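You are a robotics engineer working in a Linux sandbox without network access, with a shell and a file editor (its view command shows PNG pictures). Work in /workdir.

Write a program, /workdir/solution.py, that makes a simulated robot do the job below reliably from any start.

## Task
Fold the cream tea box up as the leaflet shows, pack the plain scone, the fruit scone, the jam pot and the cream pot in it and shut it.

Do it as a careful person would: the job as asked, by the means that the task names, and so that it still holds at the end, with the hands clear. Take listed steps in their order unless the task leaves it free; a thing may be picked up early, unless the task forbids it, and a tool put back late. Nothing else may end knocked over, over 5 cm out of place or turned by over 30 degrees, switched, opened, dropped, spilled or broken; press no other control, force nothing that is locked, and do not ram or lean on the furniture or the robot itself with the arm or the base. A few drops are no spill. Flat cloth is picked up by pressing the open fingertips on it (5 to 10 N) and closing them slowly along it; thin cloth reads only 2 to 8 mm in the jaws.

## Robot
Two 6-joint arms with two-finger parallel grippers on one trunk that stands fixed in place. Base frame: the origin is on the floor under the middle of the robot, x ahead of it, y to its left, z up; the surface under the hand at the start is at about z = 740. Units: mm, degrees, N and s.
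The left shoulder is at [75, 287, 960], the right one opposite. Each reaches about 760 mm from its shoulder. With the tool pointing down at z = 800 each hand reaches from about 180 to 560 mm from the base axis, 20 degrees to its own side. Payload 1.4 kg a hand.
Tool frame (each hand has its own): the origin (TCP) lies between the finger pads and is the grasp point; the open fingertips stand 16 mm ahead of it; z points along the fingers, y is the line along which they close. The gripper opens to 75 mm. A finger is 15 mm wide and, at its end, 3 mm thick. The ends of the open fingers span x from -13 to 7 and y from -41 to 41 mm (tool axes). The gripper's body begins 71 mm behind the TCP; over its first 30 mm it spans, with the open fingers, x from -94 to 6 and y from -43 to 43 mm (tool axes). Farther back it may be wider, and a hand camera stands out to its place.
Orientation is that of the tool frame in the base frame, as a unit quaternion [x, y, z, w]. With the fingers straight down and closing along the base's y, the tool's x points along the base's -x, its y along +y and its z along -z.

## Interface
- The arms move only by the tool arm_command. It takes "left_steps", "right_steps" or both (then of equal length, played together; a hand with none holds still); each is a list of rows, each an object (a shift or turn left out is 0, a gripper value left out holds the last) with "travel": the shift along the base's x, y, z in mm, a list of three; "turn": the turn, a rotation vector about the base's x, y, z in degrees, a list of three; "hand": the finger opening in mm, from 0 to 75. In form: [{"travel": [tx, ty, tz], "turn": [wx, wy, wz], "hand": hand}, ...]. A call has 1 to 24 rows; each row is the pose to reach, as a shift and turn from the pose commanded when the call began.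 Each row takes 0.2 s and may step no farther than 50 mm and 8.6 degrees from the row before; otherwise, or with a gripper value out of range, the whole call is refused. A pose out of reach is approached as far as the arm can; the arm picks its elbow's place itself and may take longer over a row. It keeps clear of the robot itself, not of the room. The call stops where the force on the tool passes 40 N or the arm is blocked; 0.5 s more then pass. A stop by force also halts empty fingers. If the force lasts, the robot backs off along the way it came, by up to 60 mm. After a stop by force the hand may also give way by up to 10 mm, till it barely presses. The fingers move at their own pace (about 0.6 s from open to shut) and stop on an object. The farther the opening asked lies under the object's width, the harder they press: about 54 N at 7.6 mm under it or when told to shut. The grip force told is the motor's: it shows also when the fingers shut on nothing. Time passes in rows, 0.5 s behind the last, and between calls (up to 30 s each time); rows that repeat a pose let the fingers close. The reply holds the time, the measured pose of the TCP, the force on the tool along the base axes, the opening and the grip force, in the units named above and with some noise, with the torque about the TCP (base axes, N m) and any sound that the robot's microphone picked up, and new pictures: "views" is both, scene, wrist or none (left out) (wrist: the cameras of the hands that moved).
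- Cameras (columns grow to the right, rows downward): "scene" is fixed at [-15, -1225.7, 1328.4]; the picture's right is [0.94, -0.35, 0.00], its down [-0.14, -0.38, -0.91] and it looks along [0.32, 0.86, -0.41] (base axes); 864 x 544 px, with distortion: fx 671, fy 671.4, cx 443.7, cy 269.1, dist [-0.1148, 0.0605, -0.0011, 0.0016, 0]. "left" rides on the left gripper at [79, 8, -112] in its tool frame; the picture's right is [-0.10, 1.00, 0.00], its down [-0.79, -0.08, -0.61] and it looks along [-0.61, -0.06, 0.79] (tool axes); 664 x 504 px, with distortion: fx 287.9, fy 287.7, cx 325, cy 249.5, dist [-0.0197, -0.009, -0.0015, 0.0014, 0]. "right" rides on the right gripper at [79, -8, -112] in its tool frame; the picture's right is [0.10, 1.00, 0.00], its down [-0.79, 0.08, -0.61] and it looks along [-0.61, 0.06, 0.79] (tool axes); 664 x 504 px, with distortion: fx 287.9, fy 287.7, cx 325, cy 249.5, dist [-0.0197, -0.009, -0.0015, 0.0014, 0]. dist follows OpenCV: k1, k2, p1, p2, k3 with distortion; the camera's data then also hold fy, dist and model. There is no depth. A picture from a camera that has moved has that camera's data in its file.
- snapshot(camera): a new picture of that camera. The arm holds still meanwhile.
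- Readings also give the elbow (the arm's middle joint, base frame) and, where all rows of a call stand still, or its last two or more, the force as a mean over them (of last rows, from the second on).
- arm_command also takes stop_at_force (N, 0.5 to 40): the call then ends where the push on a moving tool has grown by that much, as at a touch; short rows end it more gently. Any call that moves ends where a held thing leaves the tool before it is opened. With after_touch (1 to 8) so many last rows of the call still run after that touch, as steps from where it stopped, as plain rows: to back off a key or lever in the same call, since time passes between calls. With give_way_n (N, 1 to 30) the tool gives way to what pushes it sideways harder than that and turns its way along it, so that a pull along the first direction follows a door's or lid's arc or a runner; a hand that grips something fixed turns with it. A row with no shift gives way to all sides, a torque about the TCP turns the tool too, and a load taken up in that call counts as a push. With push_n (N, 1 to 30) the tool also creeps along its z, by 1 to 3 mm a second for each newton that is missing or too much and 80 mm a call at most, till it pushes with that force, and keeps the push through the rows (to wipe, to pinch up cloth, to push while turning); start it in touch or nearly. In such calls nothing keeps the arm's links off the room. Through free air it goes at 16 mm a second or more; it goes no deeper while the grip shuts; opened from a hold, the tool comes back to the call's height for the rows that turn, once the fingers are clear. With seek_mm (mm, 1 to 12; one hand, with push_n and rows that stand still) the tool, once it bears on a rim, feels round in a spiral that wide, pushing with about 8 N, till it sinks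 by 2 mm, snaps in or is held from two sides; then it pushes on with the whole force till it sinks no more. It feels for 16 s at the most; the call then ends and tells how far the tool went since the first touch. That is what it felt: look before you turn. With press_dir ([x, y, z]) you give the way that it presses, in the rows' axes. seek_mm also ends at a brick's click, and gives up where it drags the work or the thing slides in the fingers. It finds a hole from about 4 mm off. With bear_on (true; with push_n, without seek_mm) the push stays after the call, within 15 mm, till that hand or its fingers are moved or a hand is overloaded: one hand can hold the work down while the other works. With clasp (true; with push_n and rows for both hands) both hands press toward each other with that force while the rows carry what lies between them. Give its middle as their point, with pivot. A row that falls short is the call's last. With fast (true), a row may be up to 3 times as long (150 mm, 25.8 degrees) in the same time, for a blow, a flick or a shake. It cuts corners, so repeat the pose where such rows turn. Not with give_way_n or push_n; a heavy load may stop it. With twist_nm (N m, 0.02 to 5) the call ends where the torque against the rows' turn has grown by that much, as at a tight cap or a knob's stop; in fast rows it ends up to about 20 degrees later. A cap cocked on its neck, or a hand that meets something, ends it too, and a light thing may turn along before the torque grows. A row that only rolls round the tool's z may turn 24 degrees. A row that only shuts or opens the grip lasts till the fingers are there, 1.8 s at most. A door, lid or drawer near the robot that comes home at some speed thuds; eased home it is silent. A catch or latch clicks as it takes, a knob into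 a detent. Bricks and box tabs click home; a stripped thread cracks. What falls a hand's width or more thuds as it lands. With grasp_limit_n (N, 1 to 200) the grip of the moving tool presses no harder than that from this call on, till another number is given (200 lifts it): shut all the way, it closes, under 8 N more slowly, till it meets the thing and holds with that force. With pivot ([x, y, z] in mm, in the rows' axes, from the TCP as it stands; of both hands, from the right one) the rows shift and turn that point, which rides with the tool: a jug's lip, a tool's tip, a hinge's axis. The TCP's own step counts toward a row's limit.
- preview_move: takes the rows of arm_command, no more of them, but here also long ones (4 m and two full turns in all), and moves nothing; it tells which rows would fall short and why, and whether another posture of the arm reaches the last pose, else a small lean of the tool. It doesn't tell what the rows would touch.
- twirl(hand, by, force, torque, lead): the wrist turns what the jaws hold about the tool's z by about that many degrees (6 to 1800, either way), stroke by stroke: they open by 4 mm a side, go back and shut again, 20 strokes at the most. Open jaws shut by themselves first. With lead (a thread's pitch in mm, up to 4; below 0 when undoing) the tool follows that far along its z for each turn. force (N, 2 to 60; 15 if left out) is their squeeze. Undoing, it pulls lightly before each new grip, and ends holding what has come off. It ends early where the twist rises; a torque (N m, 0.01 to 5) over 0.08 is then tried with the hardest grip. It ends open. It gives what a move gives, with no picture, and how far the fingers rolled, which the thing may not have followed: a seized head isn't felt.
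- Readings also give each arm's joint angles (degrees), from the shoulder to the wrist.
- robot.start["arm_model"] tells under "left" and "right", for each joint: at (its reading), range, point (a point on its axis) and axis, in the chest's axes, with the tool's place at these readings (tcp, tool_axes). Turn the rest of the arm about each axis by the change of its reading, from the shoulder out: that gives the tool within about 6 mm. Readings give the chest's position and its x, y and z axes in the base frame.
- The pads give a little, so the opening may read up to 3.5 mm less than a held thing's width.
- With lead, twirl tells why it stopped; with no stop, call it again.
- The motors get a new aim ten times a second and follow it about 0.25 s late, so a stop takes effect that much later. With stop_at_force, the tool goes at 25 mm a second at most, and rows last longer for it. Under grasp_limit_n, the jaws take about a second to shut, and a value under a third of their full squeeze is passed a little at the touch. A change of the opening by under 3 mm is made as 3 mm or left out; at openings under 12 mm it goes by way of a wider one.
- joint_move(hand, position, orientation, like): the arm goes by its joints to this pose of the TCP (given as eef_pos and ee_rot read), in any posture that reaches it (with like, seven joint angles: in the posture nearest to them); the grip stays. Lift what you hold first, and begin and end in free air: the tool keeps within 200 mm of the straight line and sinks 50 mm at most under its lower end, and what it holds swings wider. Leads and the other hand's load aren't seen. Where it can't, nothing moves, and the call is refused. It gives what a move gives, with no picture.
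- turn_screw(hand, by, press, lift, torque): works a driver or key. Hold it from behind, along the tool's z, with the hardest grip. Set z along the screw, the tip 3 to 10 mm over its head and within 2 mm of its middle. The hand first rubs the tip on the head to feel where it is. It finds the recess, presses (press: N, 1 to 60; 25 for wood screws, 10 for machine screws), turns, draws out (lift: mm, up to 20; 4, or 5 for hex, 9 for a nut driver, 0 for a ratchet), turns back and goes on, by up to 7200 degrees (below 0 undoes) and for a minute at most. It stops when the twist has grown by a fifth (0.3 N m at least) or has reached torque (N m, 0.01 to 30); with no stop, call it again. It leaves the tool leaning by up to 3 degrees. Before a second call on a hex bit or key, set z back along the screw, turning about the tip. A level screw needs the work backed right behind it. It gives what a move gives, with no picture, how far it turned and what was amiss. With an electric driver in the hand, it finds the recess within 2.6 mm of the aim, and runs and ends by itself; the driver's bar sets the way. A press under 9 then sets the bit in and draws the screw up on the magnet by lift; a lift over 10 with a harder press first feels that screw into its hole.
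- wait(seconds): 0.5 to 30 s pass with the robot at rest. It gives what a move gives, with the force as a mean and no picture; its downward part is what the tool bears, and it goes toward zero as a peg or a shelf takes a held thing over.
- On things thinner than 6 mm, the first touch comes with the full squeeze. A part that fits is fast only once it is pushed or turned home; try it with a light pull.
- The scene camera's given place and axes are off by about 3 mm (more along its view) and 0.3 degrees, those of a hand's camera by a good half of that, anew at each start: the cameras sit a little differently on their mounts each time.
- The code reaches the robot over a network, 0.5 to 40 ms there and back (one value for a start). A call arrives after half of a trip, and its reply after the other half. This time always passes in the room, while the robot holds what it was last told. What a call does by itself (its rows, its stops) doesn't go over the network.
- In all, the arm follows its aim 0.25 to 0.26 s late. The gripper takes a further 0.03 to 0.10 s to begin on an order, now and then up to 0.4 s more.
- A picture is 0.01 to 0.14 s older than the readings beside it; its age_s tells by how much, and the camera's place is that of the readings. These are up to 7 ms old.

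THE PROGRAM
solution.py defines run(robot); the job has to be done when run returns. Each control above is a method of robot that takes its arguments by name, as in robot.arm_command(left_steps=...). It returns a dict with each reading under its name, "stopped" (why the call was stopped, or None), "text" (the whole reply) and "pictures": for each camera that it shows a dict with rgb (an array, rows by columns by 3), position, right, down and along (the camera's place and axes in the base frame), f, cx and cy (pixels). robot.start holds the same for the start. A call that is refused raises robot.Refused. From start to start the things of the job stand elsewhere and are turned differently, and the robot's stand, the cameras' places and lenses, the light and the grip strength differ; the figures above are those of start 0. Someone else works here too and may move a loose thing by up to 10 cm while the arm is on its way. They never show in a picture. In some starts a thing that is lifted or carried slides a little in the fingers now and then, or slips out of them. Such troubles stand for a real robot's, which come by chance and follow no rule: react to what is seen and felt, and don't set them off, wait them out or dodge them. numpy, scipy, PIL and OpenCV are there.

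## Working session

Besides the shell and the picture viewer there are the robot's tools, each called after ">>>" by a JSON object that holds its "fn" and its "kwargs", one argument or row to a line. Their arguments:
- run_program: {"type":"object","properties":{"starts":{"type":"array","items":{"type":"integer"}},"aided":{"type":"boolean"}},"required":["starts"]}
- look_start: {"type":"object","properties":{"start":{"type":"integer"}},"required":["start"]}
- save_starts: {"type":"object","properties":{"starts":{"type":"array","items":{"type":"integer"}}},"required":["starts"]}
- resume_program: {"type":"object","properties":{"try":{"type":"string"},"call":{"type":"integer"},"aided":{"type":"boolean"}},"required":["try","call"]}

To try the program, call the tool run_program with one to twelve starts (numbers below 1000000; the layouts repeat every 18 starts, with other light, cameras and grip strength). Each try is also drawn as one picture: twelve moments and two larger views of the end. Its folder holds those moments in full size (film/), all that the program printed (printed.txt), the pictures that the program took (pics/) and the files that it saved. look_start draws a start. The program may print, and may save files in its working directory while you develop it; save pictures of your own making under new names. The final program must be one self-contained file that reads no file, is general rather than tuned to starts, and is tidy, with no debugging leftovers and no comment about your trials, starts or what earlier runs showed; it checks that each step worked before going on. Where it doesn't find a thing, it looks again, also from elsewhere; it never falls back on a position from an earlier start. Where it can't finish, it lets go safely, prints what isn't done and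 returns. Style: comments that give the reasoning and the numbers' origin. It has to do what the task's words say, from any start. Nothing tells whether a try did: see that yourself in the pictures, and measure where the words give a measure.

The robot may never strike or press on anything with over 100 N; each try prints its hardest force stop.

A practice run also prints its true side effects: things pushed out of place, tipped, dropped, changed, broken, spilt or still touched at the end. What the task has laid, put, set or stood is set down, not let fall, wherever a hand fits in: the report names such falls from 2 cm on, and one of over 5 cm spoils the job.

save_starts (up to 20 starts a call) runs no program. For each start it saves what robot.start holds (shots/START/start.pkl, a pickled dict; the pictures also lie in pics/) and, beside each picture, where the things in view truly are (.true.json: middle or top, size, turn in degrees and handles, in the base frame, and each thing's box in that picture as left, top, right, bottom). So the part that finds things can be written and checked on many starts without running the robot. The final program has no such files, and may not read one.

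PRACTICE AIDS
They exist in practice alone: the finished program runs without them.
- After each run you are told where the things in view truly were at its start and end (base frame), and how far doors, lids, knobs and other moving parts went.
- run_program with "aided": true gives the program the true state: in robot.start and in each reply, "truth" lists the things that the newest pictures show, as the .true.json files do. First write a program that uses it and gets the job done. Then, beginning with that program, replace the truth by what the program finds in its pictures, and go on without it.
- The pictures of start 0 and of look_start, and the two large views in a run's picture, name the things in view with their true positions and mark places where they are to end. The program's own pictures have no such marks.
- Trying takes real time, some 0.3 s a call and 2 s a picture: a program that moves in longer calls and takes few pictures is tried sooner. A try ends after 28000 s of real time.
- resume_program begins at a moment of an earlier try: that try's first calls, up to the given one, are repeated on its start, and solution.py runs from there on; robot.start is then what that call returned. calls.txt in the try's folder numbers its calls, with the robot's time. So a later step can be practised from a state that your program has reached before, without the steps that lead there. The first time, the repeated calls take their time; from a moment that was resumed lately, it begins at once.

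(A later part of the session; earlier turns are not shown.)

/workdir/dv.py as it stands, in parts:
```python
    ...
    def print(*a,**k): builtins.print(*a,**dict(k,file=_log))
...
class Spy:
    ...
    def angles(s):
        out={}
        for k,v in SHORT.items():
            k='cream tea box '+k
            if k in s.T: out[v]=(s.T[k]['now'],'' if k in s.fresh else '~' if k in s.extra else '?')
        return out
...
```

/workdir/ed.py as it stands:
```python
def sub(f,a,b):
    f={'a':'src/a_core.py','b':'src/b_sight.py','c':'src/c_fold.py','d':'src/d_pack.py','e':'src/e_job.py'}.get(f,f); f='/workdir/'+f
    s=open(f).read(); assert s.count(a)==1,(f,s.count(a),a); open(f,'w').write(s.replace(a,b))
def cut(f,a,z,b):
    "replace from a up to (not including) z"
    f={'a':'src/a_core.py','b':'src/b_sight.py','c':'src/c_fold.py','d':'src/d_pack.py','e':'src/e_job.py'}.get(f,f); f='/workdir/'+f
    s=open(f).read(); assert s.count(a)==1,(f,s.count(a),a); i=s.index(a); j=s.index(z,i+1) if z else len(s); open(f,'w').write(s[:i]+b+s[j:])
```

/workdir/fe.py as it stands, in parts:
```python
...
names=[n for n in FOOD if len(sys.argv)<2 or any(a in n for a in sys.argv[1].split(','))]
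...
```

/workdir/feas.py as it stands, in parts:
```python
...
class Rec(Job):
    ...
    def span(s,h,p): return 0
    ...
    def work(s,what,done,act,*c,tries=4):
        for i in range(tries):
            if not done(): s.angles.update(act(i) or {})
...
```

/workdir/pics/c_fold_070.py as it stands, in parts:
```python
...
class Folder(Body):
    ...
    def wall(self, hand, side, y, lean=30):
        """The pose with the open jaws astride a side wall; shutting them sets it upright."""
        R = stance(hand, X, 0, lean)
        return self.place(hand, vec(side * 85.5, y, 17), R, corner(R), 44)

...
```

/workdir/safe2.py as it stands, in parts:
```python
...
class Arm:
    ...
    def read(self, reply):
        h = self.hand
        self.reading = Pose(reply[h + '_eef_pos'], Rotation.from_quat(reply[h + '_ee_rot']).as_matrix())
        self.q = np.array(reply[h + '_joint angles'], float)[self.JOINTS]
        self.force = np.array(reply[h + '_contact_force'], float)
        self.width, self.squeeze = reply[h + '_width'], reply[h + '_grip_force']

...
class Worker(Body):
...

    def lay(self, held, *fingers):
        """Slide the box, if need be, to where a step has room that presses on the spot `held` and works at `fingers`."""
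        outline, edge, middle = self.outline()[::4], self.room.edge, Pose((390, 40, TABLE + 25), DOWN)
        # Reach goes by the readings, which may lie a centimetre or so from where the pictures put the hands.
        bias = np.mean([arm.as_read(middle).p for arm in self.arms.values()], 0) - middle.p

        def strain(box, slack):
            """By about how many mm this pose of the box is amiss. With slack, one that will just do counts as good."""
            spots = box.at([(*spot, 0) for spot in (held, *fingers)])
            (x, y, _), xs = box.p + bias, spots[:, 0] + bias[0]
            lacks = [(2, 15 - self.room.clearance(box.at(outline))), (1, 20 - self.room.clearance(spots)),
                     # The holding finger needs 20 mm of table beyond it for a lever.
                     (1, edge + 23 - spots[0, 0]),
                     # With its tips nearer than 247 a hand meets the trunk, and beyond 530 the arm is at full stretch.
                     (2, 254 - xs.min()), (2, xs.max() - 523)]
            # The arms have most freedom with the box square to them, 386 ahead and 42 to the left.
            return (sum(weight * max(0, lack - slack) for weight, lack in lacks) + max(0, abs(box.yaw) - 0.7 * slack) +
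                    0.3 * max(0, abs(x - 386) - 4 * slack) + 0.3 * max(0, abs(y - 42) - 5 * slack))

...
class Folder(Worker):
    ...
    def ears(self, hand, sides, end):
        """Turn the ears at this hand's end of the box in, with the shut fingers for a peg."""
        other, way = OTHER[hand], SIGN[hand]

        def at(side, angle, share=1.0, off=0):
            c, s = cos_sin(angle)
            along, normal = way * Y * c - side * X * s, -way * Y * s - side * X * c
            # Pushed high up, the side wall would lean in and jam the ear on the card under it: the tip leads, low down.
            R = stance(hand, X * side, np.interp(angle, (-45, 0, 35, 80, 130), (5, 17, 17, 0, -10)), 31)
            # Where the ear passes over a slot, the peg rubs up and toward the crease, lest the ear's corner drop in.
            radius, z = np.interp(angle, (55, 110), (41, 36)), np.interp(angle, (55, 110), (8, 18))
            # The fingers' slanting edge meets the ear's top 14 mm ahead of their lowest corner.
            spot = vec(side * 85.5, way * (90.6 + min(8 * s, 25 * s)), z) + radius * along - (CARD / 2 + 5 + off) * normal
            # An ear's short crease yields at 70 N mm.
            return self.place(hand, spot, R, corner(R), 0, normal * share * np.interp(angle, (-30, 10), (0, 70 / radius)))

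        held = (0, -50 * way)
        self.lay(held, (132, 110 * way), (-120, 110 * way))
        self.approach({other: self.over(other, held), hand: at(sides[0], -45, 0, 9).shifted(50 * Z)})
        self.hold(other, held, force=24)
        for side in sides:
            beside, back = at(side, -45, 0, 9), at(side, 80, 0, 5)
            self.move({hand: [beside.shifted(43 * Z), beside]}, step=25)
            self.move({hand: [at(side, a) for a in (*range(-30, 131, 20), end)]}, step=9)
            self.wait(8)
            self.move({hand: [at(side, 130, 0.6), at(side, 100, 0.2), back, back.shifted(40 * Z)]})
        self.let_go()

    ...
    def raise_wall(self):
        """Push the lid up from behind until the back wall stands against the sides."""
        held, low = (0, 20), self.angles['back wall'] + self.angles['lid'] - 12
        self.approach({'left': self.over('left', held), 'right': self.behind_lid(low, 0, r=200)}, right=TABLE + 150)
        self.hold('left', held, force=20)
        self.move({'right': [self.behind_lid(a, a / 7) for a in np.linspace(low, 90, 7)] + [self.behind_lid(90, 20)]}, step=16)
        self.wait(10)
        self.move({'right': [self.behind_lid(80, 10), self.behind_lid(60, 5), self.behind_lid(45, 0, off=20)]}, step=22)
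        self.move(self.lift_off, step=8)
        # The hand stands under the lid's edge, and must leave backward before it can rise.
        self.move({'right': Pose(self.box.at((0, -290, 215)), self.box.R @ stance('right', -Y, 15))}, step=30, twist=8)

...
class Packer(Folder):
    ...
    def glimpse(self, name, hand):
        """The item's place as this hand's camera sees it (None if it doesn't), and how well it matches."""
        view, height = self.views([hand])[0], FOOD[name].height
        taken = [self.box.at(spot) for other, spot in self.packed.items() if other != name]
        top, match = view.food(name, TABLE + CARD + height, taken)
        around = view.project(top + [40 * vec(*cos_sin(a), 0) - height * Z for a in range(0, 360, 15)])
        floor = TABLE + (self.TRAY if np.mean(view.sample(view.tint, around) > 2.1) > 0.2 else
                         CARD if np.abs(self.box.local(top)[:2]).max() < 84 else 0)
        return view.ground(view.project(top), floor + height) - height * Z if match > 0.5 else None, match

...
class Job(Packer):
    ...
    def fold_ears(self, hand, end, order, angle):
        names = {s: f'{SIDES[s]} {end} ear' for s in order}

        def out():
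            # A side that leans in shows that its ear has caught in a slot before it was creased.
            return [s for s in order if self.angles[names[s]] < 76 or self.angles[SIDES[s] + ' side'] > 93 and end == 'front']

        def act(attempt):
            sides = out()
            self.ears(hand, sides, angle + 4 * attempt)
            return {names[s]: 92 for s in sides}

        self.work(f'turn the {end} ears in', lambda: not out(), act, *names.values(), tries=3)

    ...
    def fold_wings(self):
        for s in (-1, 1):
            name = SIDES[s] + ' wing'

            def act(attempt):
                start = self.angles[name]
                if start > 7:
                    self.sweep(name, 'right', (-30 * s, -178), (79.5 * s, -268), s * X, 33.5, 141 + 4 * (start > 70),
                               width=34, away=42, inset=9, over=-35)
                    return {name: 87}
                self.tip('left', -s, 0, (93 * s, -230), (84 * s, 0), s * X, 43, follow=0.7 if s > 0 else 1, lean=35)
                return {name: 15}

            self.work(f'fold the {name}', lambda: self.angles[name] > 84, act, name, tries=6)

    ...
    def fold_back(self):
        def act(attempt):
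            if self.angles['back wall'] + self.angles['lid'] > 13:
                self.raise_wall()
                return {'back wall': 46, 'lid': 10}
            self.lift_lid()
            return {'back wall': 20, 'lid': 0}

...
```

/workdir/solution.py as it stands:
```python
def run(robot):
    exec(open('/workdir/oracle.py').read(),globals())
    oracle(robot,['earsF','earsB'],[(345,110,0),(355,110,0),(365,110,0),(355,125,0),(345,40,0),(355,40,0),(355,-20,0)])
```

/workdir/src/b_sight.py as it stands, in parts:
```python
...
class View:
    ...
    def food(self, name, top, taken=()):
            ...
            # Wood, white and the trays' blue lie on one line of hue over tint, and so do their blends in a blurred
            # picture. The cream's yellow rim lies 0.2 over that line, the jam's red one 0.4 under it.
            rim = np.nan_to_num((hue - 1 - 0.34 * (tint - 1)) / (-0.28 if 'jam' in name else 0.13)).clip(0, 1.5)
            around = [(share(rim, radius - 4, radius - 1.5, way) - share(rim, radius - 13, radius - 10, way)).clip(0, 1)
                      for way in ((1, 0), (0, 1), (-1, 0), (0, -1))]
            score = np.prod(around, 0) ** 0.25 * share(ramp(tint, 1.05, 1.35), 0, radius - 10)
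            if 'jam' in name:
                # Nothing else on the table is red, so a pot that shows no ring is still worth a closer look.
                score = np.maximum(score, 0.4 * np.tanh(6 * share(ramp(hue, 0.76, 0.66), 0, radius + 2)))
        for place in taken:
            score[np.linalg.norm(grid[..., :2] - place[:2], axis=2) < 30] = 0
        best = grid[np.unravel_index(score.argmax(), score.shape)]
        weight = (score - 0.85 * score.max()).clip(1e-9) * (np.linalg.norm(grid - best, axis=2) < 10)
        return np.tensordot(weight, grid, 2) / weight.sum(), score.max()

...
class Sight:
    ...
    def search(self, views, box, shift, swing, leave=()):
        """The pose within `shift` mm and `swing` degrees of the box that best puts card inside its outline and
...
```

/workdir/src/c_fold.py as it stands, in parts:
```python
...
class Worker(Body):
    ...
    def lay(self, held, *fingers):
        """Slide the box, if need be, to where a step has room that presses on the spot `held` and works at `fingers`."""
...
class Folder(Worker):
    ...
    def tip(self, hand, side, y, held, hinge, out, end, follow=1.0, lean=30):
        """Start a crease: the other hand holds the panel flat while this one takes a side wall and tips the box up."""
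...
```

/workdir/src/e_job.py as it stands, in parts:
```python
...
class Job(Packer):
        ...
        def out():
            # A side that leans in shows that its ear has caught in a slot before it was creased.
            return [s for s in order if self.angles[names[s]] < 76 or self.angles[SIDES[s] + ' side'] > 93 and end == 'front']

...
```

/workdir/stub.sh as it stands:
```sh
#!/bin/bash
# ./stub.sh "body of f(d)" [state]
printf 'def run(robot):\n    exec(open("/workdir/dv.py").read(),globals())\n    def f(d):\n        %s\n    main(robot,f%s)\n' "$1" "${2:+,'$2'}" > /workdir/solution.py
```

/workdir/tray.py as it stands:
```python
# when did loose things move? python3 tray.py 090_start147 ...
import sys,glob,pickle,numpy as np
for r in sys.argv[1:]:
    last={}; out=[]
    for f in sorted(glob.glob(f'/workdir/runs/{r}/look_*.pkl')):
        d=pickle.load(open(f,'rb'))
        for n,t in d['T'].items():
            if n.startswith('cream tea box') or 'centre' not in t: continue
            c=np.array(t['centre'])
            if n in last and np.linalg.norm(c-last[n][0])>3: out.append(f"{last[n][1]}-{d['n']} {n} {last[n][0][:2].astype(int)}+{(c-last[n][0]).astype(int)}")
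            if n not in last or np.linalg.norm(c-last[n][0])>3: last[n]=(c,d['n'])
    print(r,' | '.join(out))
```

```bash
cd /workdir && time python3 fe.py scone; python3 - <<'E'
exec(open('/workdir/ed.py').read())
sub('b',"0.4 * np.tanh(6","0.47 * np.tanh(6")
sub('d',"if match > 0.5 else None, match","if match > 0.45 else None, match")
# wings
sub('e',"33.5, 141 + 4 * (start > 70),","33.5, 144 + 4 * (start > 70),")
sub('e',"            self.work(f'fold the {name}', lambda: self.angles[name] > 84, act, name, tries=6)",
"            # Under 86 degrees a wing would land on top of the side wall.\n            self.work(f'fold the {name}', lambda: self.angles[name] > 87, act, name, tries=7)")
sub('e',"return {name: 87}\n                self.tip('left', -s","return {name: 90}\n                self.tip('left', -s")
# raise_wall
sub('c',"        held, low = (0, 20), self.angles['back wall'] + self.angles['lid'] - 12\n",
"        # The hand is tilted far over: were it any lower, its body would sweep the pots along.\n        held, low = (0, 20), max(13, self.angles['back wall'] + self.angles['lid'] - 6)\n")
sub('e',"self.angles['lid'] > 13:","self.angles['lid'] > 16:")
# ears reach
sub('c',"def lay(self, held, *fingers):","def lay(self, held, *fingers, stretched=None):")
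sub('c',"""works at `fingers`.\"\"\"""","""works at `fingers`.
        `stretched` names a hand that tilts away from its shoulder there, and so reaches less far.\"\"\"""")
sub('c',"""(2, xs.max() - 523)]
""","""(2, xs.max() - 523)]
            if stretched:
                lacks.append((2, max(self.span(stretched, spot + bias) for spot in spots) - 505))
""")
sub('c',"self.lay(held, (132, 110 * way), (-120, 110 * way))","self.lay(held, *[(6 + 126 * side, 110 * way) for side in sides], stretched=hand)")
sub('e',"""            sides = out()
""","""            # One ear at a time leaves more freedom for where the box lies.
            sides = out()[:1] if attempt else out()
""")
sub('e',"self.ears(hand, sides, angle + 4 * attempt)","self.ears(hand, sides, angle + 2 * attempt)")
sub('e',"act, *names.values(), tries=3)","act, *names.values(), tries=5)")
E
```

```text
plain scone 0 260 21 true pct 0/5/25/50 [0.91 0.94 0.96 0.98] err rms 5.7 ['090_start148_0469', '090_start157_0404']
plain scone 260 380 6 true pct 0/5/25/50 [0.94 0.94 0.95 0.96] err rms 7.7 ['090_start144_0375', '090_start158_0391']
plain scone 380 480 18 true pct 0/5/25/50 [0.91 0.92 0.96 0.96] err rms 7.0 ['090_start157_0385', '085_start128_0451']
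plain scone 480 700 6 true pct 0/5/25/50 [0.88 0.88 0.89 0.89] err rms 13.3 ['090_start148_0536', '090_start148_0592']
  false [('085_start128_0473', 0.88), ('085_start128_0451', 0.88), ('085_start134_0445', 0.87), ('090_start148_0567', 0.81), ('085_start128_0509', 0.79)] [0.38 0.77]
fruit scone 0 260 44 true pct 0/5/25/50 [0.   0.   0.91 0.95] err rms 5.8 ['085_start128_0495', '090_start145_0419']
fruit scone 260 380 14 true pct 0/5/25/50 [0.93 0.93 0.96 0.97] err rms 7.2 ['090_start157_0407', '090_start157_0385']
fruit scone 380 480 19 true pct 0/5/25/50 [0.79 0.79 0.89 0.93] err rms 8.8 ['085_start128_0451', '085_start128_0473']
fruit scone 480 700 2 true pct 0/5/25/50 [0.78 0.79 0.83 0.87] err rms 7.4 ['085_start134_0445', '085_start134_0448']
  false [('090_start158_0432', 0.92), ('090_start145_0419', 0.91), ('090_start149_0445', 0.9), ('090_start144_0416', 0.9), ('090_start150_0481', 0.9)] [0.17 0.79]
real	1m0.262s
user	1m50.838s
sys	0m8.287s
```

```bash
cd /workdir && for r in runs/090_start* runs/08[0-9]_start*; do grep -E "CARRY|bear z|pack the" $r/log.txt | python3 -c "
import sys,re
out=[];name=''
for l in sys.stdin:
    if 'CARRY' in l: name=l.split('CARRY')[1].strip()
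    elif 'bear' in l:
        m=re.search(r'z (\d+) w (\S+) \[(.*?)\] tilt (\S+)',l)
        if m and (float(m[3].split()[2])<-10 or float(m[4])>5): out.append(f'{name[:5]} z{m[1]} {m[3].split()[2]} t{m[4]}')
    else: out.append(l.strip()[:60])
if out: print('$r'[5:],out[:8])"; done 2>/dev/null; grep -l "has been moved" runs/0[89]*/log.txt | wc -l; python3 tray.py $(ls runs | grep -E "^090") | sed -E 's/\| [0-9]+-[0-9]+ [a-z ]+ \[[^]]*\]\+\[ *-?[0-9]+ +-?[0-9]+ +-?(5[0-9]|0|1)\]//g' | cut -c1-300
```

```text
090_start145 ['cream z224 -12. t1', 'cream z82 -13. t1', 'cream z81 -12. t1', 'cream z38 -12. t1']
090_start148 ['pack the cream pot: the cream pot is not to be seen', 'pack the cream pot: the cream pot is not to be seen', 'pack the cream pot: the cream pot is not to be seen', 'pack the cream pot: the cream pot is not to be seen', 'pack the cream pot: the cream pot is not to be seen', "raise Trouble(f'could not pack the {name}')", '<run_path>.Trouble: could not pack the cream pot']
090_start149 ['plain z78 -18. t1', 'plain z81 -19. t1', 'plain z79 -19. t1', 'plain z37 -19. t1']
090_start150 ['cream z80 -11. t3', 'cream z224 -13. t4', 'cream z82 -14. t4', 'cream z81 -13. t4', 'cream z38 -14. t4', 'cream z29 -12. t2']
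080_start12 ['cream z224 -11. t1', 'cream z80 -12. t1', 'cream z79 -11. t1']
085_start128 ['plain z80 -12. t1', 'plain z38 -13. t1', 'fruit z39 -15. t1', 'cream z37 -13. t4']
4
090_start144 4-388 plain scone [447 347]+[  -5 -296   55]           
090_start145 4-391 plain scone [462 432]+[ -34 -359   54]          
090_start147 4-334 jam pot [ 391 -420]+[0 9 0]                 
090_start148 4-463 plain scone [432 343]+[  -4 -278   56]     
090_start149 4-414 plain scone [474 262]+[ -50 -191   42] | 414-420 plain scone [424  71]+[  0   1 -44]    | 466-472 jam pot [415   9]+[  0  -1 -60]                  
090_start150 4-435 jam pot [ 427 -396]+[6 2 0]       | 4-527 cream pot [ 512 -366]+[-158  372   49]   
090_start151 27-255 box leaflet [616 100]+[ 6 -4  0]         
090_start153 
090_start154 4-392 jam pot [ 393 -477]+[ 2 19  0]            
090_start157 4-398 plain scone [545 281]+[-109 -220   53]           
090_start158 4-23 jam pot [ 491 -341]+[ 6 -2  0]               
090_start160 4-455 cream pot [ 469 -410]+[ 5 -3  0]      | 531-537 jam pot [432  -2]+[ -2  -2 -60]     
```

```bash
cd /workdir && ./stub.sh "whole(d)"
python3 -c "
import glob
src=''.join(open(f).read() for f in sorted(glob.glob('/workdir/src/*.py'))); compile(src,'x','exec')"
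```

```text
(no output)
```

>>> {"fn": "run_program", "kwargs": {
  "starts": [146,147,148,149,152,153,155,156,159,161,164,168],
  "aided": true
}}

```text
start 146: the program ran to its end; ended at 984 s after 595 calls; force stops 0; side effects: none; picture: runs/092_start146/film.png
truly, at the start (base frame, mm): cream tea box middle [458.0, 111.0, 741.0], turned 142.0 degrees; plain scone middle [541.0, 491.0, 760.0], turned 151.0 degrees; cream tea box inside top [457.0, 109.0, 743.0], turned 142.0 degrees; fruit scone middle [620.0, 447.0, 760.0], turned -169.0 degrees; jam pot middle [561.0, -283.0, 760.0], turned 177.0 degrees; cream pot middle [555.0, -373.0, 759.0], turned 177.0 degrees; preserves tray middle [558.0, -328.0, 745.0], turned 177.0 degrees; cream tea box lid flap middle [263.0, -140.0, 741.0], turned to 0.0 degrees (shut 90.0, open 0.0); cream tea box right front ear middle [443.0, 264.0, 741.0], turned to 0.0 degrees (shut 90.0, open 0.0); cream tea box left lid wing middle [399.0, -121.0, 741.0], turned to 0.0 degrees (shut 90.0, open 0.0); cream tea box right side middle [374.0, 175.0, 741.0], turned to 0.0 degrees (shut 90.0, open 0.0); scone tray middle [580.0, 469.0, 745.0], turned -119.0 degrees
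truly, at the end (base frame, mm): cream tea box inside top [395.0, 35.0, 743.0], turned 175.0 degrees; cream tea box lid middle [395.0, 29.0, 781.0], turned to 95.0 degrees (shut 90.0, open 0.0); cream tea box right lid wing middle [316.0, 38.0, 765.0], turned to 90.2 degrees (shut 90.0, open 0.0); cream tea box right side middle [312.0, 44.0, 763.0], turned to 89.7 degrees (shut 90.0, open 0.0); cream tea box wall top middle [403.0, 122.0, 785.0], turned to 88.2 degrees (shut 90.0, open 0.0); cream tea box inner wall middle [403.0, 118.0, 764.0], turned to 90.8 degrees (shut 90.0, open 0.0); cream tea box lid flap middle [402.0, 114.0, 761.0], turned to 84.6 degrees (shut 90.0, open 0.0); cream tea box front wall middle [403.0, 125.0, 763.0], turned to 89.3 degrees (shut 90.0, open 0.0); cream tea box right back ear middle [328.0, -44.0, 763.0], turned to 89.3 degrees (shut 90.0, open 0.0); cream tea box back wall middle [387.0, -54.0, 763.0], turned to 87.2 degrees (shut 90.0, open 0.0); cream tea box left lid wing middle [474.0, 24.0, 765.0], turned to 91.4 degrees (shut 90.0, open 0.0); cream tea box left side middle [479.0, 29.0, 763.0], turned to 90.5 degrees (shut 90.0, open 0.0); preserves tray middle [559.0, -340.0, 745.0], turned 179.0 degrees; box leaflet middle [770.0, 119.0, 873.0], turned -99.0 degrees
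truly, parts that move: cream tea box lid flap turns from 90 (shut) to 0 (open) degrees: 0 at the start, -0.1 to 123.2 on the way, 84.6 at the end; cream tea box right front ear turns from 90 (shut) to 0 (open) degrees: 0 at the start, -28.1 to 137.8 on the way, 89.5 at the end; cream tea box left lid wing turns from 90 (shut) to 0 (open) degrees: 0 at the start, 0 to 154.3 on the way, 91.4 at the end; cream tea box right side turns from 90 (shut) to 0 (open) degrees: 0 at the start, -0.6 to 146.6 on the way, 89.7 at the end; cream tea box right back ear turns from 90 (shut) to 0 (open) degrees: 0 at the start, -28.1 to 148.6 on the way, 89.3 at the end; cream tea box lid turns from 90 (shut) to 0 (open) degrees: -0 at the start, -8.9 to 95 on the way, 95 at the end; cream tea box right lid wing turns from 90 (shut) to 0 (open) degrees: 0 at the start, -0.1 to 158.1 on the way, 90.2 at the end; cream tea box back wall turns from 90 (shut) to 0 (open) degrees: -0 at the start, -24.4 to 90.7 on the way, 87.2 at the end
done

start 147: the program ran to its end; ended at 955 s after 551 calls; force stops 0; side effects: none; picture: runs/092_start147/film.png
truly, at the start (base frame, mm): cream tea box middle [344.0, 128.0, 741.0], turned 178.0 degrees; plain scone middle [429.0, 401.0, 760.0], turned -161.0 degrees; cream tea box inside top [344.0, 126.0, 743.0], turned 178.0 degrees; fruit scone middle [514.0, 430.0, 760.0], turned -121.0 degrees; jam pot middle [391.0, -420.0, 760.0], turned -23.0 degrees; cream pot middle [426.0, -337.0, 759.0], turned -23.0 degrees; cream tea box front wall middle [349.0, 239.0, 741.0], turned to -0.0 degrees (shut 90.0, open 0.0); cream tea box wall top middle [350.0, 264.0, 741.0], turned to 0.0 degrees (shut 90.0, open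 0.0); cream tea box inner wall middle [351.0, 288.0, 741.0], turned to 0.0 degrees (shut 90.0, open 0.0); cream tea box right front ear middle [243.0, 245.0, 741.0], turned to -0.0 degrees (shut 90.0, open 0.0); cream tea box left front ear middle [454.0, 237.0, 741.0], turned to -0.0 degrees (shut 90.0, open 0.0); cream tea box right side middle [238.0, 133.0, 741.0], turned to 0.0 degrees (shut 90.0, open 0.0); cream tea box left side middle [450.0, 124.0, 741.0], turned to 0.0 degrees (shut 90.0, open 0.0); cream tea box right lid wing middle [239.0, -87.0, 741.0], turned to 0.0 degrees (shut 90.0, open 0.0); cream tea box lid middle [335.0, -88.0, 741.0], turned to 0.0 degrees (shut 90.0, open 0.0); cream tea box lid flap middle [331.0, -189.0, 741.0], turned to 0.0 degrees (shut 90.0, open 0.0)
truly, at the end (base frame, mm): cream tea box inside top [386.0, 77.0, 743.0], turned 180.0 degrees; cream tea box lid middle [386.0, 72.0, 781.0], turned to 95.0 degrees (shut 90.0, open 0.0); cream tea box wall top middle [386.0, 165.0, 785.0], turned to 88.0 degrees (shut 90.0, open 0.0); cream tea box right lid wing middle [306.0, 74.0, 765.0], turned to 89.7 degrees (shut 90.0, open 0.0); cream tea box right side middle [302.0, 79.0, 763.0], turned to 89.8 degrees (shut 90.0, open 0.0); cream tea box inner wall middle [386.0, 161.0, 764.0], turned to 91.0 degrees (shut 90.0, open 0.0); cream tea box lid flap middle [386.0, 156.0, 761.0], turned to 84.5 degrees (shut 90.0, open 0.0); cream tea box front wall middle [386.0, 168.0, 763.0], turned to 89.3 degrees (shut 90.0, open 0.0); cream tea box right back ear middle [326.0, -7.0, 763.0], turned to 89.3 degrees (shut 90.0, open 0.0); cream tea box back wall middle [386.0, -11.0, 763.0], turned to 87.2 degrees (shut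 90.0, open 0.0); cream tea box left lid wing middle [465.0, 74.0, 765.0], turned to 91.9 degrees (shut 90.0, open 0.0); cream tea box left side middle [469.0, 79.0, 763.0], turned to 90.8 degrees (shut 90.0, open 0.0); preserves tray middle [407.0, -369.0, 745.0], turned -23.0 degrees; box leaflet middle [664.0, 45.0, 873.0], turned -85.0 degrees; scone tray middle [472.0, 416.0, 745.0], turned -71.0 degrees
truly, parts that move: cream tea box front wall turns from 90 (shut) to 0 (open) degrees: -0 at the start, -0.1 to 90 on the way, 89.3 at the end; cream tea box wall top turns from 90 (shut) to 0 (open) degrees: 0 at the start, 0 to 97.6 on the way, 88 at the end; cream tea box inner wall turns from 90 (shut) to 0 (open) degrees: 0 at the start, 0 to 108.1 on the way, 91 at the end; cream tea box right front ear turns from 90 (shut) to 0 (open) degrees: -0 at the start, -30.1 to 139.9 on the way, 89.5 at the end; cream tea box left front ear turns from 90 (shut) to 0 (open) degrees: -0 at the start, -27.9 to 143.2 on the way, 89.6 at the end; cream tea box right side turns from 90 (shut) to 0 (open) degrees: 0 at the start, 0 to 147 on the way, 89.8 at the end; cream tea box left side turns from 90 (shut) to 0 (open) degrees: 0 at the start, 0 to 146.5 on the way, 90.8 at the end; cream tea box right lid wing turns from 90 (shut) to 0 (open) degrees: 0 at the start, -0.1 to 158.8 on the way, 89.7 at the end
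done

start 148: the program ran to its end; ended at 944 s after 564 calls; force stops 0; side effects: none; picture: runs/092_start148/film.png
truly, at the start (base frame, mm): cream tea box middle [501.0, -10.0, 741.0], turned 169.0 degrees; plain scone middle [432.0, 343.0, 760.0], turned 156.0 degrees; cream tea box inside top [501.0, -12.0, 743.0], turned 169.0 degrees; fruit scone middle [514.0, 307.0, 760.0], turned -164.0 degrees; jam pot middle [502.0, -493.0, 760.0], turned -45.0 degrees; cream pot middle [565.0, -429.0, 759.0], turned -45.0 degrees; cream tea box right lid wing middle [366.0, -208.0, 741.0], turned to 0.0 degrees (shut 90.0, open 0.0); cream tea box lid middle [461.0, -223.0, 741.0], turned to 0.0 degrees (shut 90.0, open 0.0); cream tea box lid flap middle [442.0, -322.0, 741.0], turned to 0.0 degrees (shut 90.0, open 0.0); cream tea box right back ear middle [377.0, -99.0, 741.0], turned to 0.0 degrees (shut 90.0, open 0.0); cream tea box back wall middle [481.0, -119.0, 741.0], turned to -0.0 degrees (shut 90.0, open 0.0); cream tea box left lid wing middle [555.0, -244.0, 741.0], turned to 0.0 degrees (shut 90.0, open 0.0); cream tea box left back ear middle [584.0, -138.0, 741.0], turned to 0.0 degrees (shut 90.0, open 0.0); cream tea box right side middle [398.0, 9.0, 741.0], turned to 0.0 degrees (shut 90.0, open 0.0); cream tea box right front ear middle [419.0, 120.0, 741.0], turned to -0.0 degrees (shut 90.0, open 0.0); preserves tray middle [533.0, -461.0, 745.0], turned -45.0 degrees
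truly, at the end (base frame, mm): cream tea box inside top [389.0, 35.0, 743.0], turned 175.0 degrees; cream tea box lid middle [389.0, 29.0, 781.0], turned to 95.0 degrees (shut 90.0, open 0.0); cream tea box right lid wing middle [310.0, 38.0, 765.0], turned to 89.9 degrees (shut 90.0, open 0.0); cream tea box right side middle [306.0, 44.0, 763.0], turned to 89.7 degrees (shut 90.0, open 0.0); cream tea box wall top middle [397.0, 122.0, 785.0], turned to 88.2 degrees (shut 90.0, open 0.0); cream tea box inner wall middle [396.0, 118.0, 764.0], turned to 90.8 degrees (shut 90.0, open 0.0); cream tea box lid flap middle [396.0, 114.0, 761.0], turned to 84.6 degrees (shut 90.0, open 0.0); cream tea box front wall middle [397.0, 125.0, 763.0], turned to 89.3 degrees (shut 90.0, open 0.0); cream tea box right back ear middle [323.0, -44.0, 763.0], turned to 89.3 degrees (shut 90.0, open 0.0); cream tea box back wall middle [382.0, -53.0, 763.0], turned to 87.2 degrees (shut 90.0, open 0.0); cream tea box left lid wing middle [468.0, 25.0, 765.0], turned to 91.2 degrees (shut 90.0, open 0.0); cream tea box left side middle [473.0, 29.0, 763.0], turned to 90.3 degrees (shut 90.0, open 0.0); scone tray middle [473.0, 325.0, 745.0], turned -114.0 degrees; preserves tray middle [533.0, -461.0, 745.0], turned -45.0 degrees; box leaflet middle [774.0, 7.0, 873.0], turned -103.0 degrees
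truly, parts that move: cream tea box right lid wing turns from 90 (shut) to 0 (open) degrees: 0 at the start, 0 to 156.6 on the way, 89.9 at the end; cream tea box lid turns from 90 (shut) to 0 (open) degrees: 0 at the start, -8.4 to 95.1 on the way, 95 at the end; cream tea box lid flap turns from 90 (shut) to 0 (open) degrees: 0 at the start, 0 to 121.6 on the way, 84.6 at the end; cream tea box right back ear turns from 90 (shut) to 0 (open) degrees: 0 at the start, -29.2 to 151.8 on the way, 89.3 at the end; cream tea box back wall turns from 90 (shut) to 0 (open) degrees: -0 at the start, -25.2 to 90.9 on the way, 87.2 at the end; cream tea box left lid wing turns from 90 (shut) to 0 (open) degrees: 0 at the start, 0 to 154.5 on the way, 91.2 at the end; cream tea box left back ear turns from 90 (shut) to 0 (open) degrees: 0 at the start, -28.3 to 159.1 on the way, 89.4 at the end; cream tea box right side turns from 90 (shut) to 0 (open) degrees: 0 at the start, -1.1 to 146.9 on the way, 89.7 at the end
done

start 149: the program ran to its end; ended at 912 s after 529 calls; force stops 0; side effects: none; picture: runs/092_start149/film.png
truly, at the start (base frame, mm): cream tea box middle [485.0, -126.0, 741.0], turned -176.0 degrees; plain scone middle [474.0, 262.0, 760.0], turned 147.0 degrees; cream tea box inside top [485.0, -128.0, 743.0], turned -176.0 degrees; fruit scone middle [550.0, 213.0, 760.0], turned -173.0 degrees; jam pot middle [330.0, -477.0, 760.0], turned -113.0 degrees; cream pot middle [413.0, -512.0, 759.0], turned -113.0 degrees; cream tea box right back ear middle [387.0, -242.0, 741.0], turned to 0.0 degrees (shut 90.0, open 0.0); cream tea box right lid wing middle [403.0, -351.0, 741.0], turned to 0.0 degrees (shut 90.0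, open 0.0); cream tea box right side middle [379.0, -133.0, 741.0], turned to 0.0 degrees (shut 90.0, open 0.0); cream tea box back wall middle [492.0, -237.0, 741.0], turned to -0.0 degrees (shut 90.0, open 0.0); cream tea box lid middle [498.0, -342.0, 741.0], turned to 0.0 degrees (shut 90.0, open 0.0); preserves tray middle [372.0, -494.0, 745.0], turned -113.0 degrees; scone tray middle [512.0, 237.0, 745.0], turned -123.0 degrees; cream tea box lid flap middle [505.0, -443.0, 741.0], turned to 0.0 degrees (shut 90.0, open 0.0); cream tea box right front ear middle [372.0, -20.0, 741.0], turned to -0.0 degrees (shut 90.0, open 0.0); cream tea box left back ear middle [597.0, -229.0, 741.0], turned to 0.0 degrees (shut 90.0, open 0.0)
truly, at the end (base frame, mm): cream tea box inside top [387.0, 42.0, 743.0], turned 179.0 degrees; cream tea box lid middle [387.0, 37.0, 781.0], turned to 95.0 degrees (shut 90.0, open 0.0); cream tea box wall top middle [388.0, 130.0, 785.0], turned to 88.1 degrees (shut 90.0, open 0.0); cream tea box right lid wing middle [308.0, 40.0, 765.0], turned to 90.3 degrees (shut 90.0, open 0.0); cream tea box right side middle [303.0, 45.0, 763.0], turned to 89.6 degrees (shut 90.0, open 0.0); cream tea box right front ear middle [331.0, 130.0, 763.0], turned to 89.5 degrees (shut 90.0, open 0.0); cream tea box inner wall middle [388.0, 126.0, 764.0], turned to 90.9 degrees (shut 90.0, open 0.0); cream tea box lid flap middle [388.0, 121.0, 761.0], turned to 84.6 degrees (shut 90.0, open 0.0); cream tea box front wall middle [388.0, 133.0, 763.0], turned to 89.3 degrees (shut 90.0, open 0.0); cream tea box right back ear middle [326.0, -41.0, 763.0], turned to 89.3 degrees (shut 90.0, open 0.0); cream tea box back wall middle [386.0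, -46.0, 763.0], turned to 87.2 degrees (shut 90.0, open 0.0); cream tea box left lid wing middle [465.0, 38.0, 765.0], turned to 96.1 degrees (shut 90.0, open 0.0); cream tea box left side middle [471.0, 43.0, 763.0], turned to 91.4 degrees (shut 90.0, open 0.0); scone tray middle [512.0, 237.0, 745.0], turned -123.0 degrees; preserves tray middle [372.0, -494.0, 745.0], turned -113.0 degrees; box leaflet middle [705.0, -105.0, 873.0], turned -86.0 degrees
truly, parts that move: cream tea box right back ear turns from 90 (shut) to 0 (open) degrees: 0 at the start, -34.2 to 150.3 on the way, 89.3 at the end; cream tea box right lid wing turns from 90 (shut) to 0 (open) degrees: 0 at the start, -0.1 to 154.4 on the way, 90.3 at the end; cream tea box right side turns from 90 (shut) to 0 (open) degrees: 0 at the start, 0 to 147.9 on the way, 89.6 at the end; cream tea box back wall turns from 90 (shut) to 0 (open) degrees: -0 at the start, -25.7 to 90.8 on the way, 87.2 at the end; cream tea box lid turns from 90 (shut) to 0 (open) degrees: 0 at the start, -8.5 to 95 on the way, 95 at the end; cream tea box lid flap turns from 90 (shut) to 0 (open) degrees: 0 at the start, 0 to 121.2 on the way, 84.6 at the end; cream tea box right front ear turns from 90 (shut) to 0 (open) degrees: -0 at the start, -34.3 to 141.9 on the way, 89.5 at the end; cream tea box left back ear turns from 90 (shut) to 0 (open) degrees: 0 at the start, -28.3 to 158 on the way, 89.4 at the end
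done

start 152: the program ran to its end; ended at 1002 s after 595 calls; force stops 0; side effects: none; picture: runs/092_start152/film.png
truly, at the start (base frame, mm): cream tea box middle [409.0, -40.0, 741.0], turned 176.0 degrees; plain scone middle [533.0, 341.0, 760.0], turned 171.0 degrees; cream tea box inside top [409.0, -42.0, 743.0], turned 176.0 degrees; fruit scone middle [622.0, 327.0, 760.0], turned -149.0 degrees; jam pot middle [615.0, -461.0, 760.0], turned 111.0 degrees; cream pot middle [531.0, -493.0, 759.0], turned 111.0 degrees; cream tea box lid flap middle [389.0, -357.0, 741.0], turned to 0.0 degrees (shut 90.0, open 0.0); preserves tray middle [573.0, -477.0, 745.0], turned 111.0 degrees; cream tea box right lid wing middle [299.0, -253.0, 741.0], turned to 0.0 degrees (shut 90.0, open 0.0); cream tea box lid middle [395.0, -256.0, 741.0], turned to -0.0 degrees (shut 90.0, open 0.0); cream tea box left lid wing middle [491.0, -265.0, 741.0], turned to 0.0 degrees (shut 90.0, open 0.0); scone tray middle [578.0, 334.0, 745.0], turned -99.0 degrees; cream tea box inner wall middle [420.0, 119.0, 741.0], turned to 0.0 degrees (shut 90.0, open 0.0); cream tea box right back ear middle [297.0, -143.0, 741.0], turned to 0.0 degrees (shut 90.0, open 0.0)
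truly, at the end (base frame, mm): cream tea box inside top [398.0, 20.0, 743.0], turned 177.0 degrees; cream tea box lid middle [398.0, 15.0, 781.0], turned to 95.0 degrees (shut 90.0, open 0.0); cream tea box right lid wing middle [318.0, 21.0, 765.0], turned to 88.1 degrees (shut 90.0, open 0.0); cream tea box right side middle [314.0, 26.0, 763.0], turned to 89.6 degrees (shut 90.0, open 0.0); cream tea box wall top middle [403.0, 108.0, 785.0], turned to 88.6 degrees (shut 90.0, open 0.0); cream tea box inner wall middle [403.0, 104.0, 764.0], turned to 90.4 degrees (shut 90.0, open 0.0); cream tea box lid flap middle [403.0, 99.0, 761.0], turned to 84.6 degrees (shut 90.0, open 0.0); cream tea box front wall middle [403.0, 111.0, 763.0], turned to 89.3 degrees (shut 90.0, open 0.0); cream tea box right back ear middle [334.0, -61.0, 763.0], turned to 89.4 degrees (shut 90.0, open 0.0); cream tea box back wall middle [393.0, -68.0, 763.0], turned to 87.2 degrees (shut 90.0, open 0.0); cream tea box left side middle [482.0, 17.0, 763.0], turned to 90.6 degrees (shut 90.0, open 0.0); preserves tray middle [573.0, -477.0, 745.0], turned 111.0 degrees; scone tray middle [578.0, 334.0, 745.0], turned -99.0 degrees; box leaflet middle [764.0, -14.0, 873.0], turned -88.0 degrees
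truly, parts that move: cream tea box lid flap turns from 90 (shut) to 0 (open) degrees: 0 at the start, 0 to 122.1 on the way, 84.6 at the end; cream tea box right lid wing turns from 90 (shut) to 0 (open) degrees: 0 at the start, 0 to 148.7 on the way, 88.1 at the end; cream tea box lid turns from 90 (shut) to 0 (open) degrees: -0 at the start, -9.2 to 95 on the way, 95 at the end; cream tea box left lid wing turns from 90 (shut) to 0 (open) degrees: 0 at the start, 0 to 155.8 on the way, 92.4 at the end; cream tea box inner wall turns from 90 (shut) to 0 (open) degrees: 0 at the start, 0 to 110.4 on the way, 90.4 at the end; cream tea box right back ear turns from 90 (shut) to 0 (open) degrees: 0 at the start, -34.9 to 146.8 on the way, 89.4 at the end; cream tea box right front ear turns from 90 (shut) to 0 (open) degrees: -0 at the start, -35 to 140.2 on the way, 89.5 at the end; cream tea box back wall turns from 90 (shut) to 0 (open) degrees: -0 at the start, -23.2 to 90.8 on the way, 87.2 at the end
done

start 153: the program ran to its end; ended at 906 s after 534 calls; force stops 0; side effects: ct plain broken; plain scone was let fall 3 cm into its place; picture: runs/092_start153/film.png
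truly, at the start (base frame, mm): cream tea box middle [409.0, 116.0, 741.0], turned 175.0 degrees; plain scone middle [465.0, 470.0, 760.0], turned 155.0 degrees; cream tea box inside top [409.0, 114.0, 743.0], turned 175.0 degrees; fruit scone middle [546.0, 432.0, 760.0], turned -165.0 degrees; jam pot middle [369.0, -310.0, 760.0], turned -121.0 degrees; cream pot middle [446.0, -356.0, 759.0], turned -121.0 degrees; cream tea box right lid wing middle [294.0, -94.0, 741.0], turned to 0.0 degrees (shut 90.0, open 0.0); cream tea box right back ear middle [294.0, 15.0, 741.0], turned to 0.0 degrees (shut 90.0, open 0.0); cream tea box right front ear middle [314.0, 237.0, 741.0], turned to -0.0 degrees (shut 90.0, open 0.0); cream tea box lid middle [390.0, -100.0, 741.0], turned to 0.0 degrees (shut 90.0, open 0.0); cream tea box back wall middle [399.0, 5.0, 741.0], turned to -0.0 degrees (shut 90.0, open 0.0); cream tea box front wall middle [419.0, 226.0, 741.0], turned to -0.0 degrees (shut 90.0, open 0.0); cream tea box wall top middle [421.0, 251.0, 741.0], turned to 0.0 degrees (shut 90.0, open 0.0); cream tea box right side middle [304.0, 125.0, 741.0], turned to 0.0 degrees (shut 90.0, open 0.0); cream tea box inner wall middle [423.0, 275.0, 741.0], turned to 0.0 degrees (shut 90.0, open 0.0); cream tea box lid flap middle [381.0, -201.0, 741.0], turned to 0.0 degrees (shut 90.0, open 0.0)
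truly, at the end (base frame, mm): cream tea box inside top [391.0, 100.0, 743.0], turned 178.0 degrees; cream tea box lid middle [390.0, 94.0, 781.0], turned to 95.0 degrees (shut 90.0, open 0.0); cream tea box right lid wing middle [311.0, 100.0, 765.0], turned to 90.0 degrees (shut 90.0, open 0.0); cream tea box right side middle [307.0, 105.0, 763.0], turned to 89.6 degrees (shut 90.0, open 0.0); cream tea box wall top middle [394.0, 187.0, 785.0], turned to 88.9 degrees (shut 90.0, open 0.0); cream tea box inner wall middle [394.0, 183.0, 763.0], turned to 90.2 degrees (shut 90.0, open 0.0); cream tea box lid flap middle [394.0, 179.0, 761.0], turned to 84.5 degrees (shut 90.0, open 0.0); cream tea box front wall middle [395.0, 191.0, 763.0], turned to 89.3 degrees (shut 90.0, open 0.0); cream tea box right back ear middle [327.0, 18.0, 763.0], turned to 89.3 degrees (shut 90.0, open 0.0); cream tea box back wall middle [387.0, 11.0, 763.0], turned to 87.2 degrees (shut 90.0, open 0.0); cream tea box left lid wing middle [470.0, 93.0, 765.0], turned to 90.1 degrees (shut 90.0, open 0.0); cream tea box left side middle [475.0, 98.0, 763.0], turned to 90.2 degrees (shut 90.0, open 0.0); preserves tray middle [417.0, -378.0, 745.0], turned -108.0 degrees; box leaflet middle [721.0, 72.0, 873.0], turned -96.0 degrees; scone tray middle [506.0, 451.0, 745.0], turned -115.0 degrees
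truly, parts that move: cream tea box right lid wing turns from 90 (shut) to 0 (open) degrees: 0 at the start, 0 to 155.6 on the way, 90 at the end; cream tea box right back ear turns from 90 (shut) to 0 (open) degrees: 0 at the start, -28.3 to 148.1 on the way, 89.3 at the end; cream tea box right front ear turns from 90 (shut) to 0 (open) degrees: -0 at the start, -28.4 to 141.7 on the way, 89.5 at the end; cream tea box lid turns from 90 (shut) to 0 (open) degrees: 0 at the start, -8.5 to 95.1 on the way, 95 at the end; cream tea box back wall turns from 90 (shut) to 0 (open) degrees: -0 at the start, -25.2 to 90.8 on the way, 87.2 at the end; cream tea box front wall turns from 90 (shut) to 0 (open) degrees: -0 at the start, -0.1 to 90 on the way, 89.3 at the end; cream tea box wall top turns from 90 (shut) to 0 (open) degrees: 0 at the start, 0 to 97.6 on the way, 88.9 at the end; cream tea box right side turns from 90 (shut) to 0 (open) degrees: 0 at the start, -0.1 to 146.7 on the way, 89.6 at the end
done

start 155: the program ran to its end; ended at 968 s after 579 calls; force stops 0; side effects: none; picture: runs/092_start155/film.png
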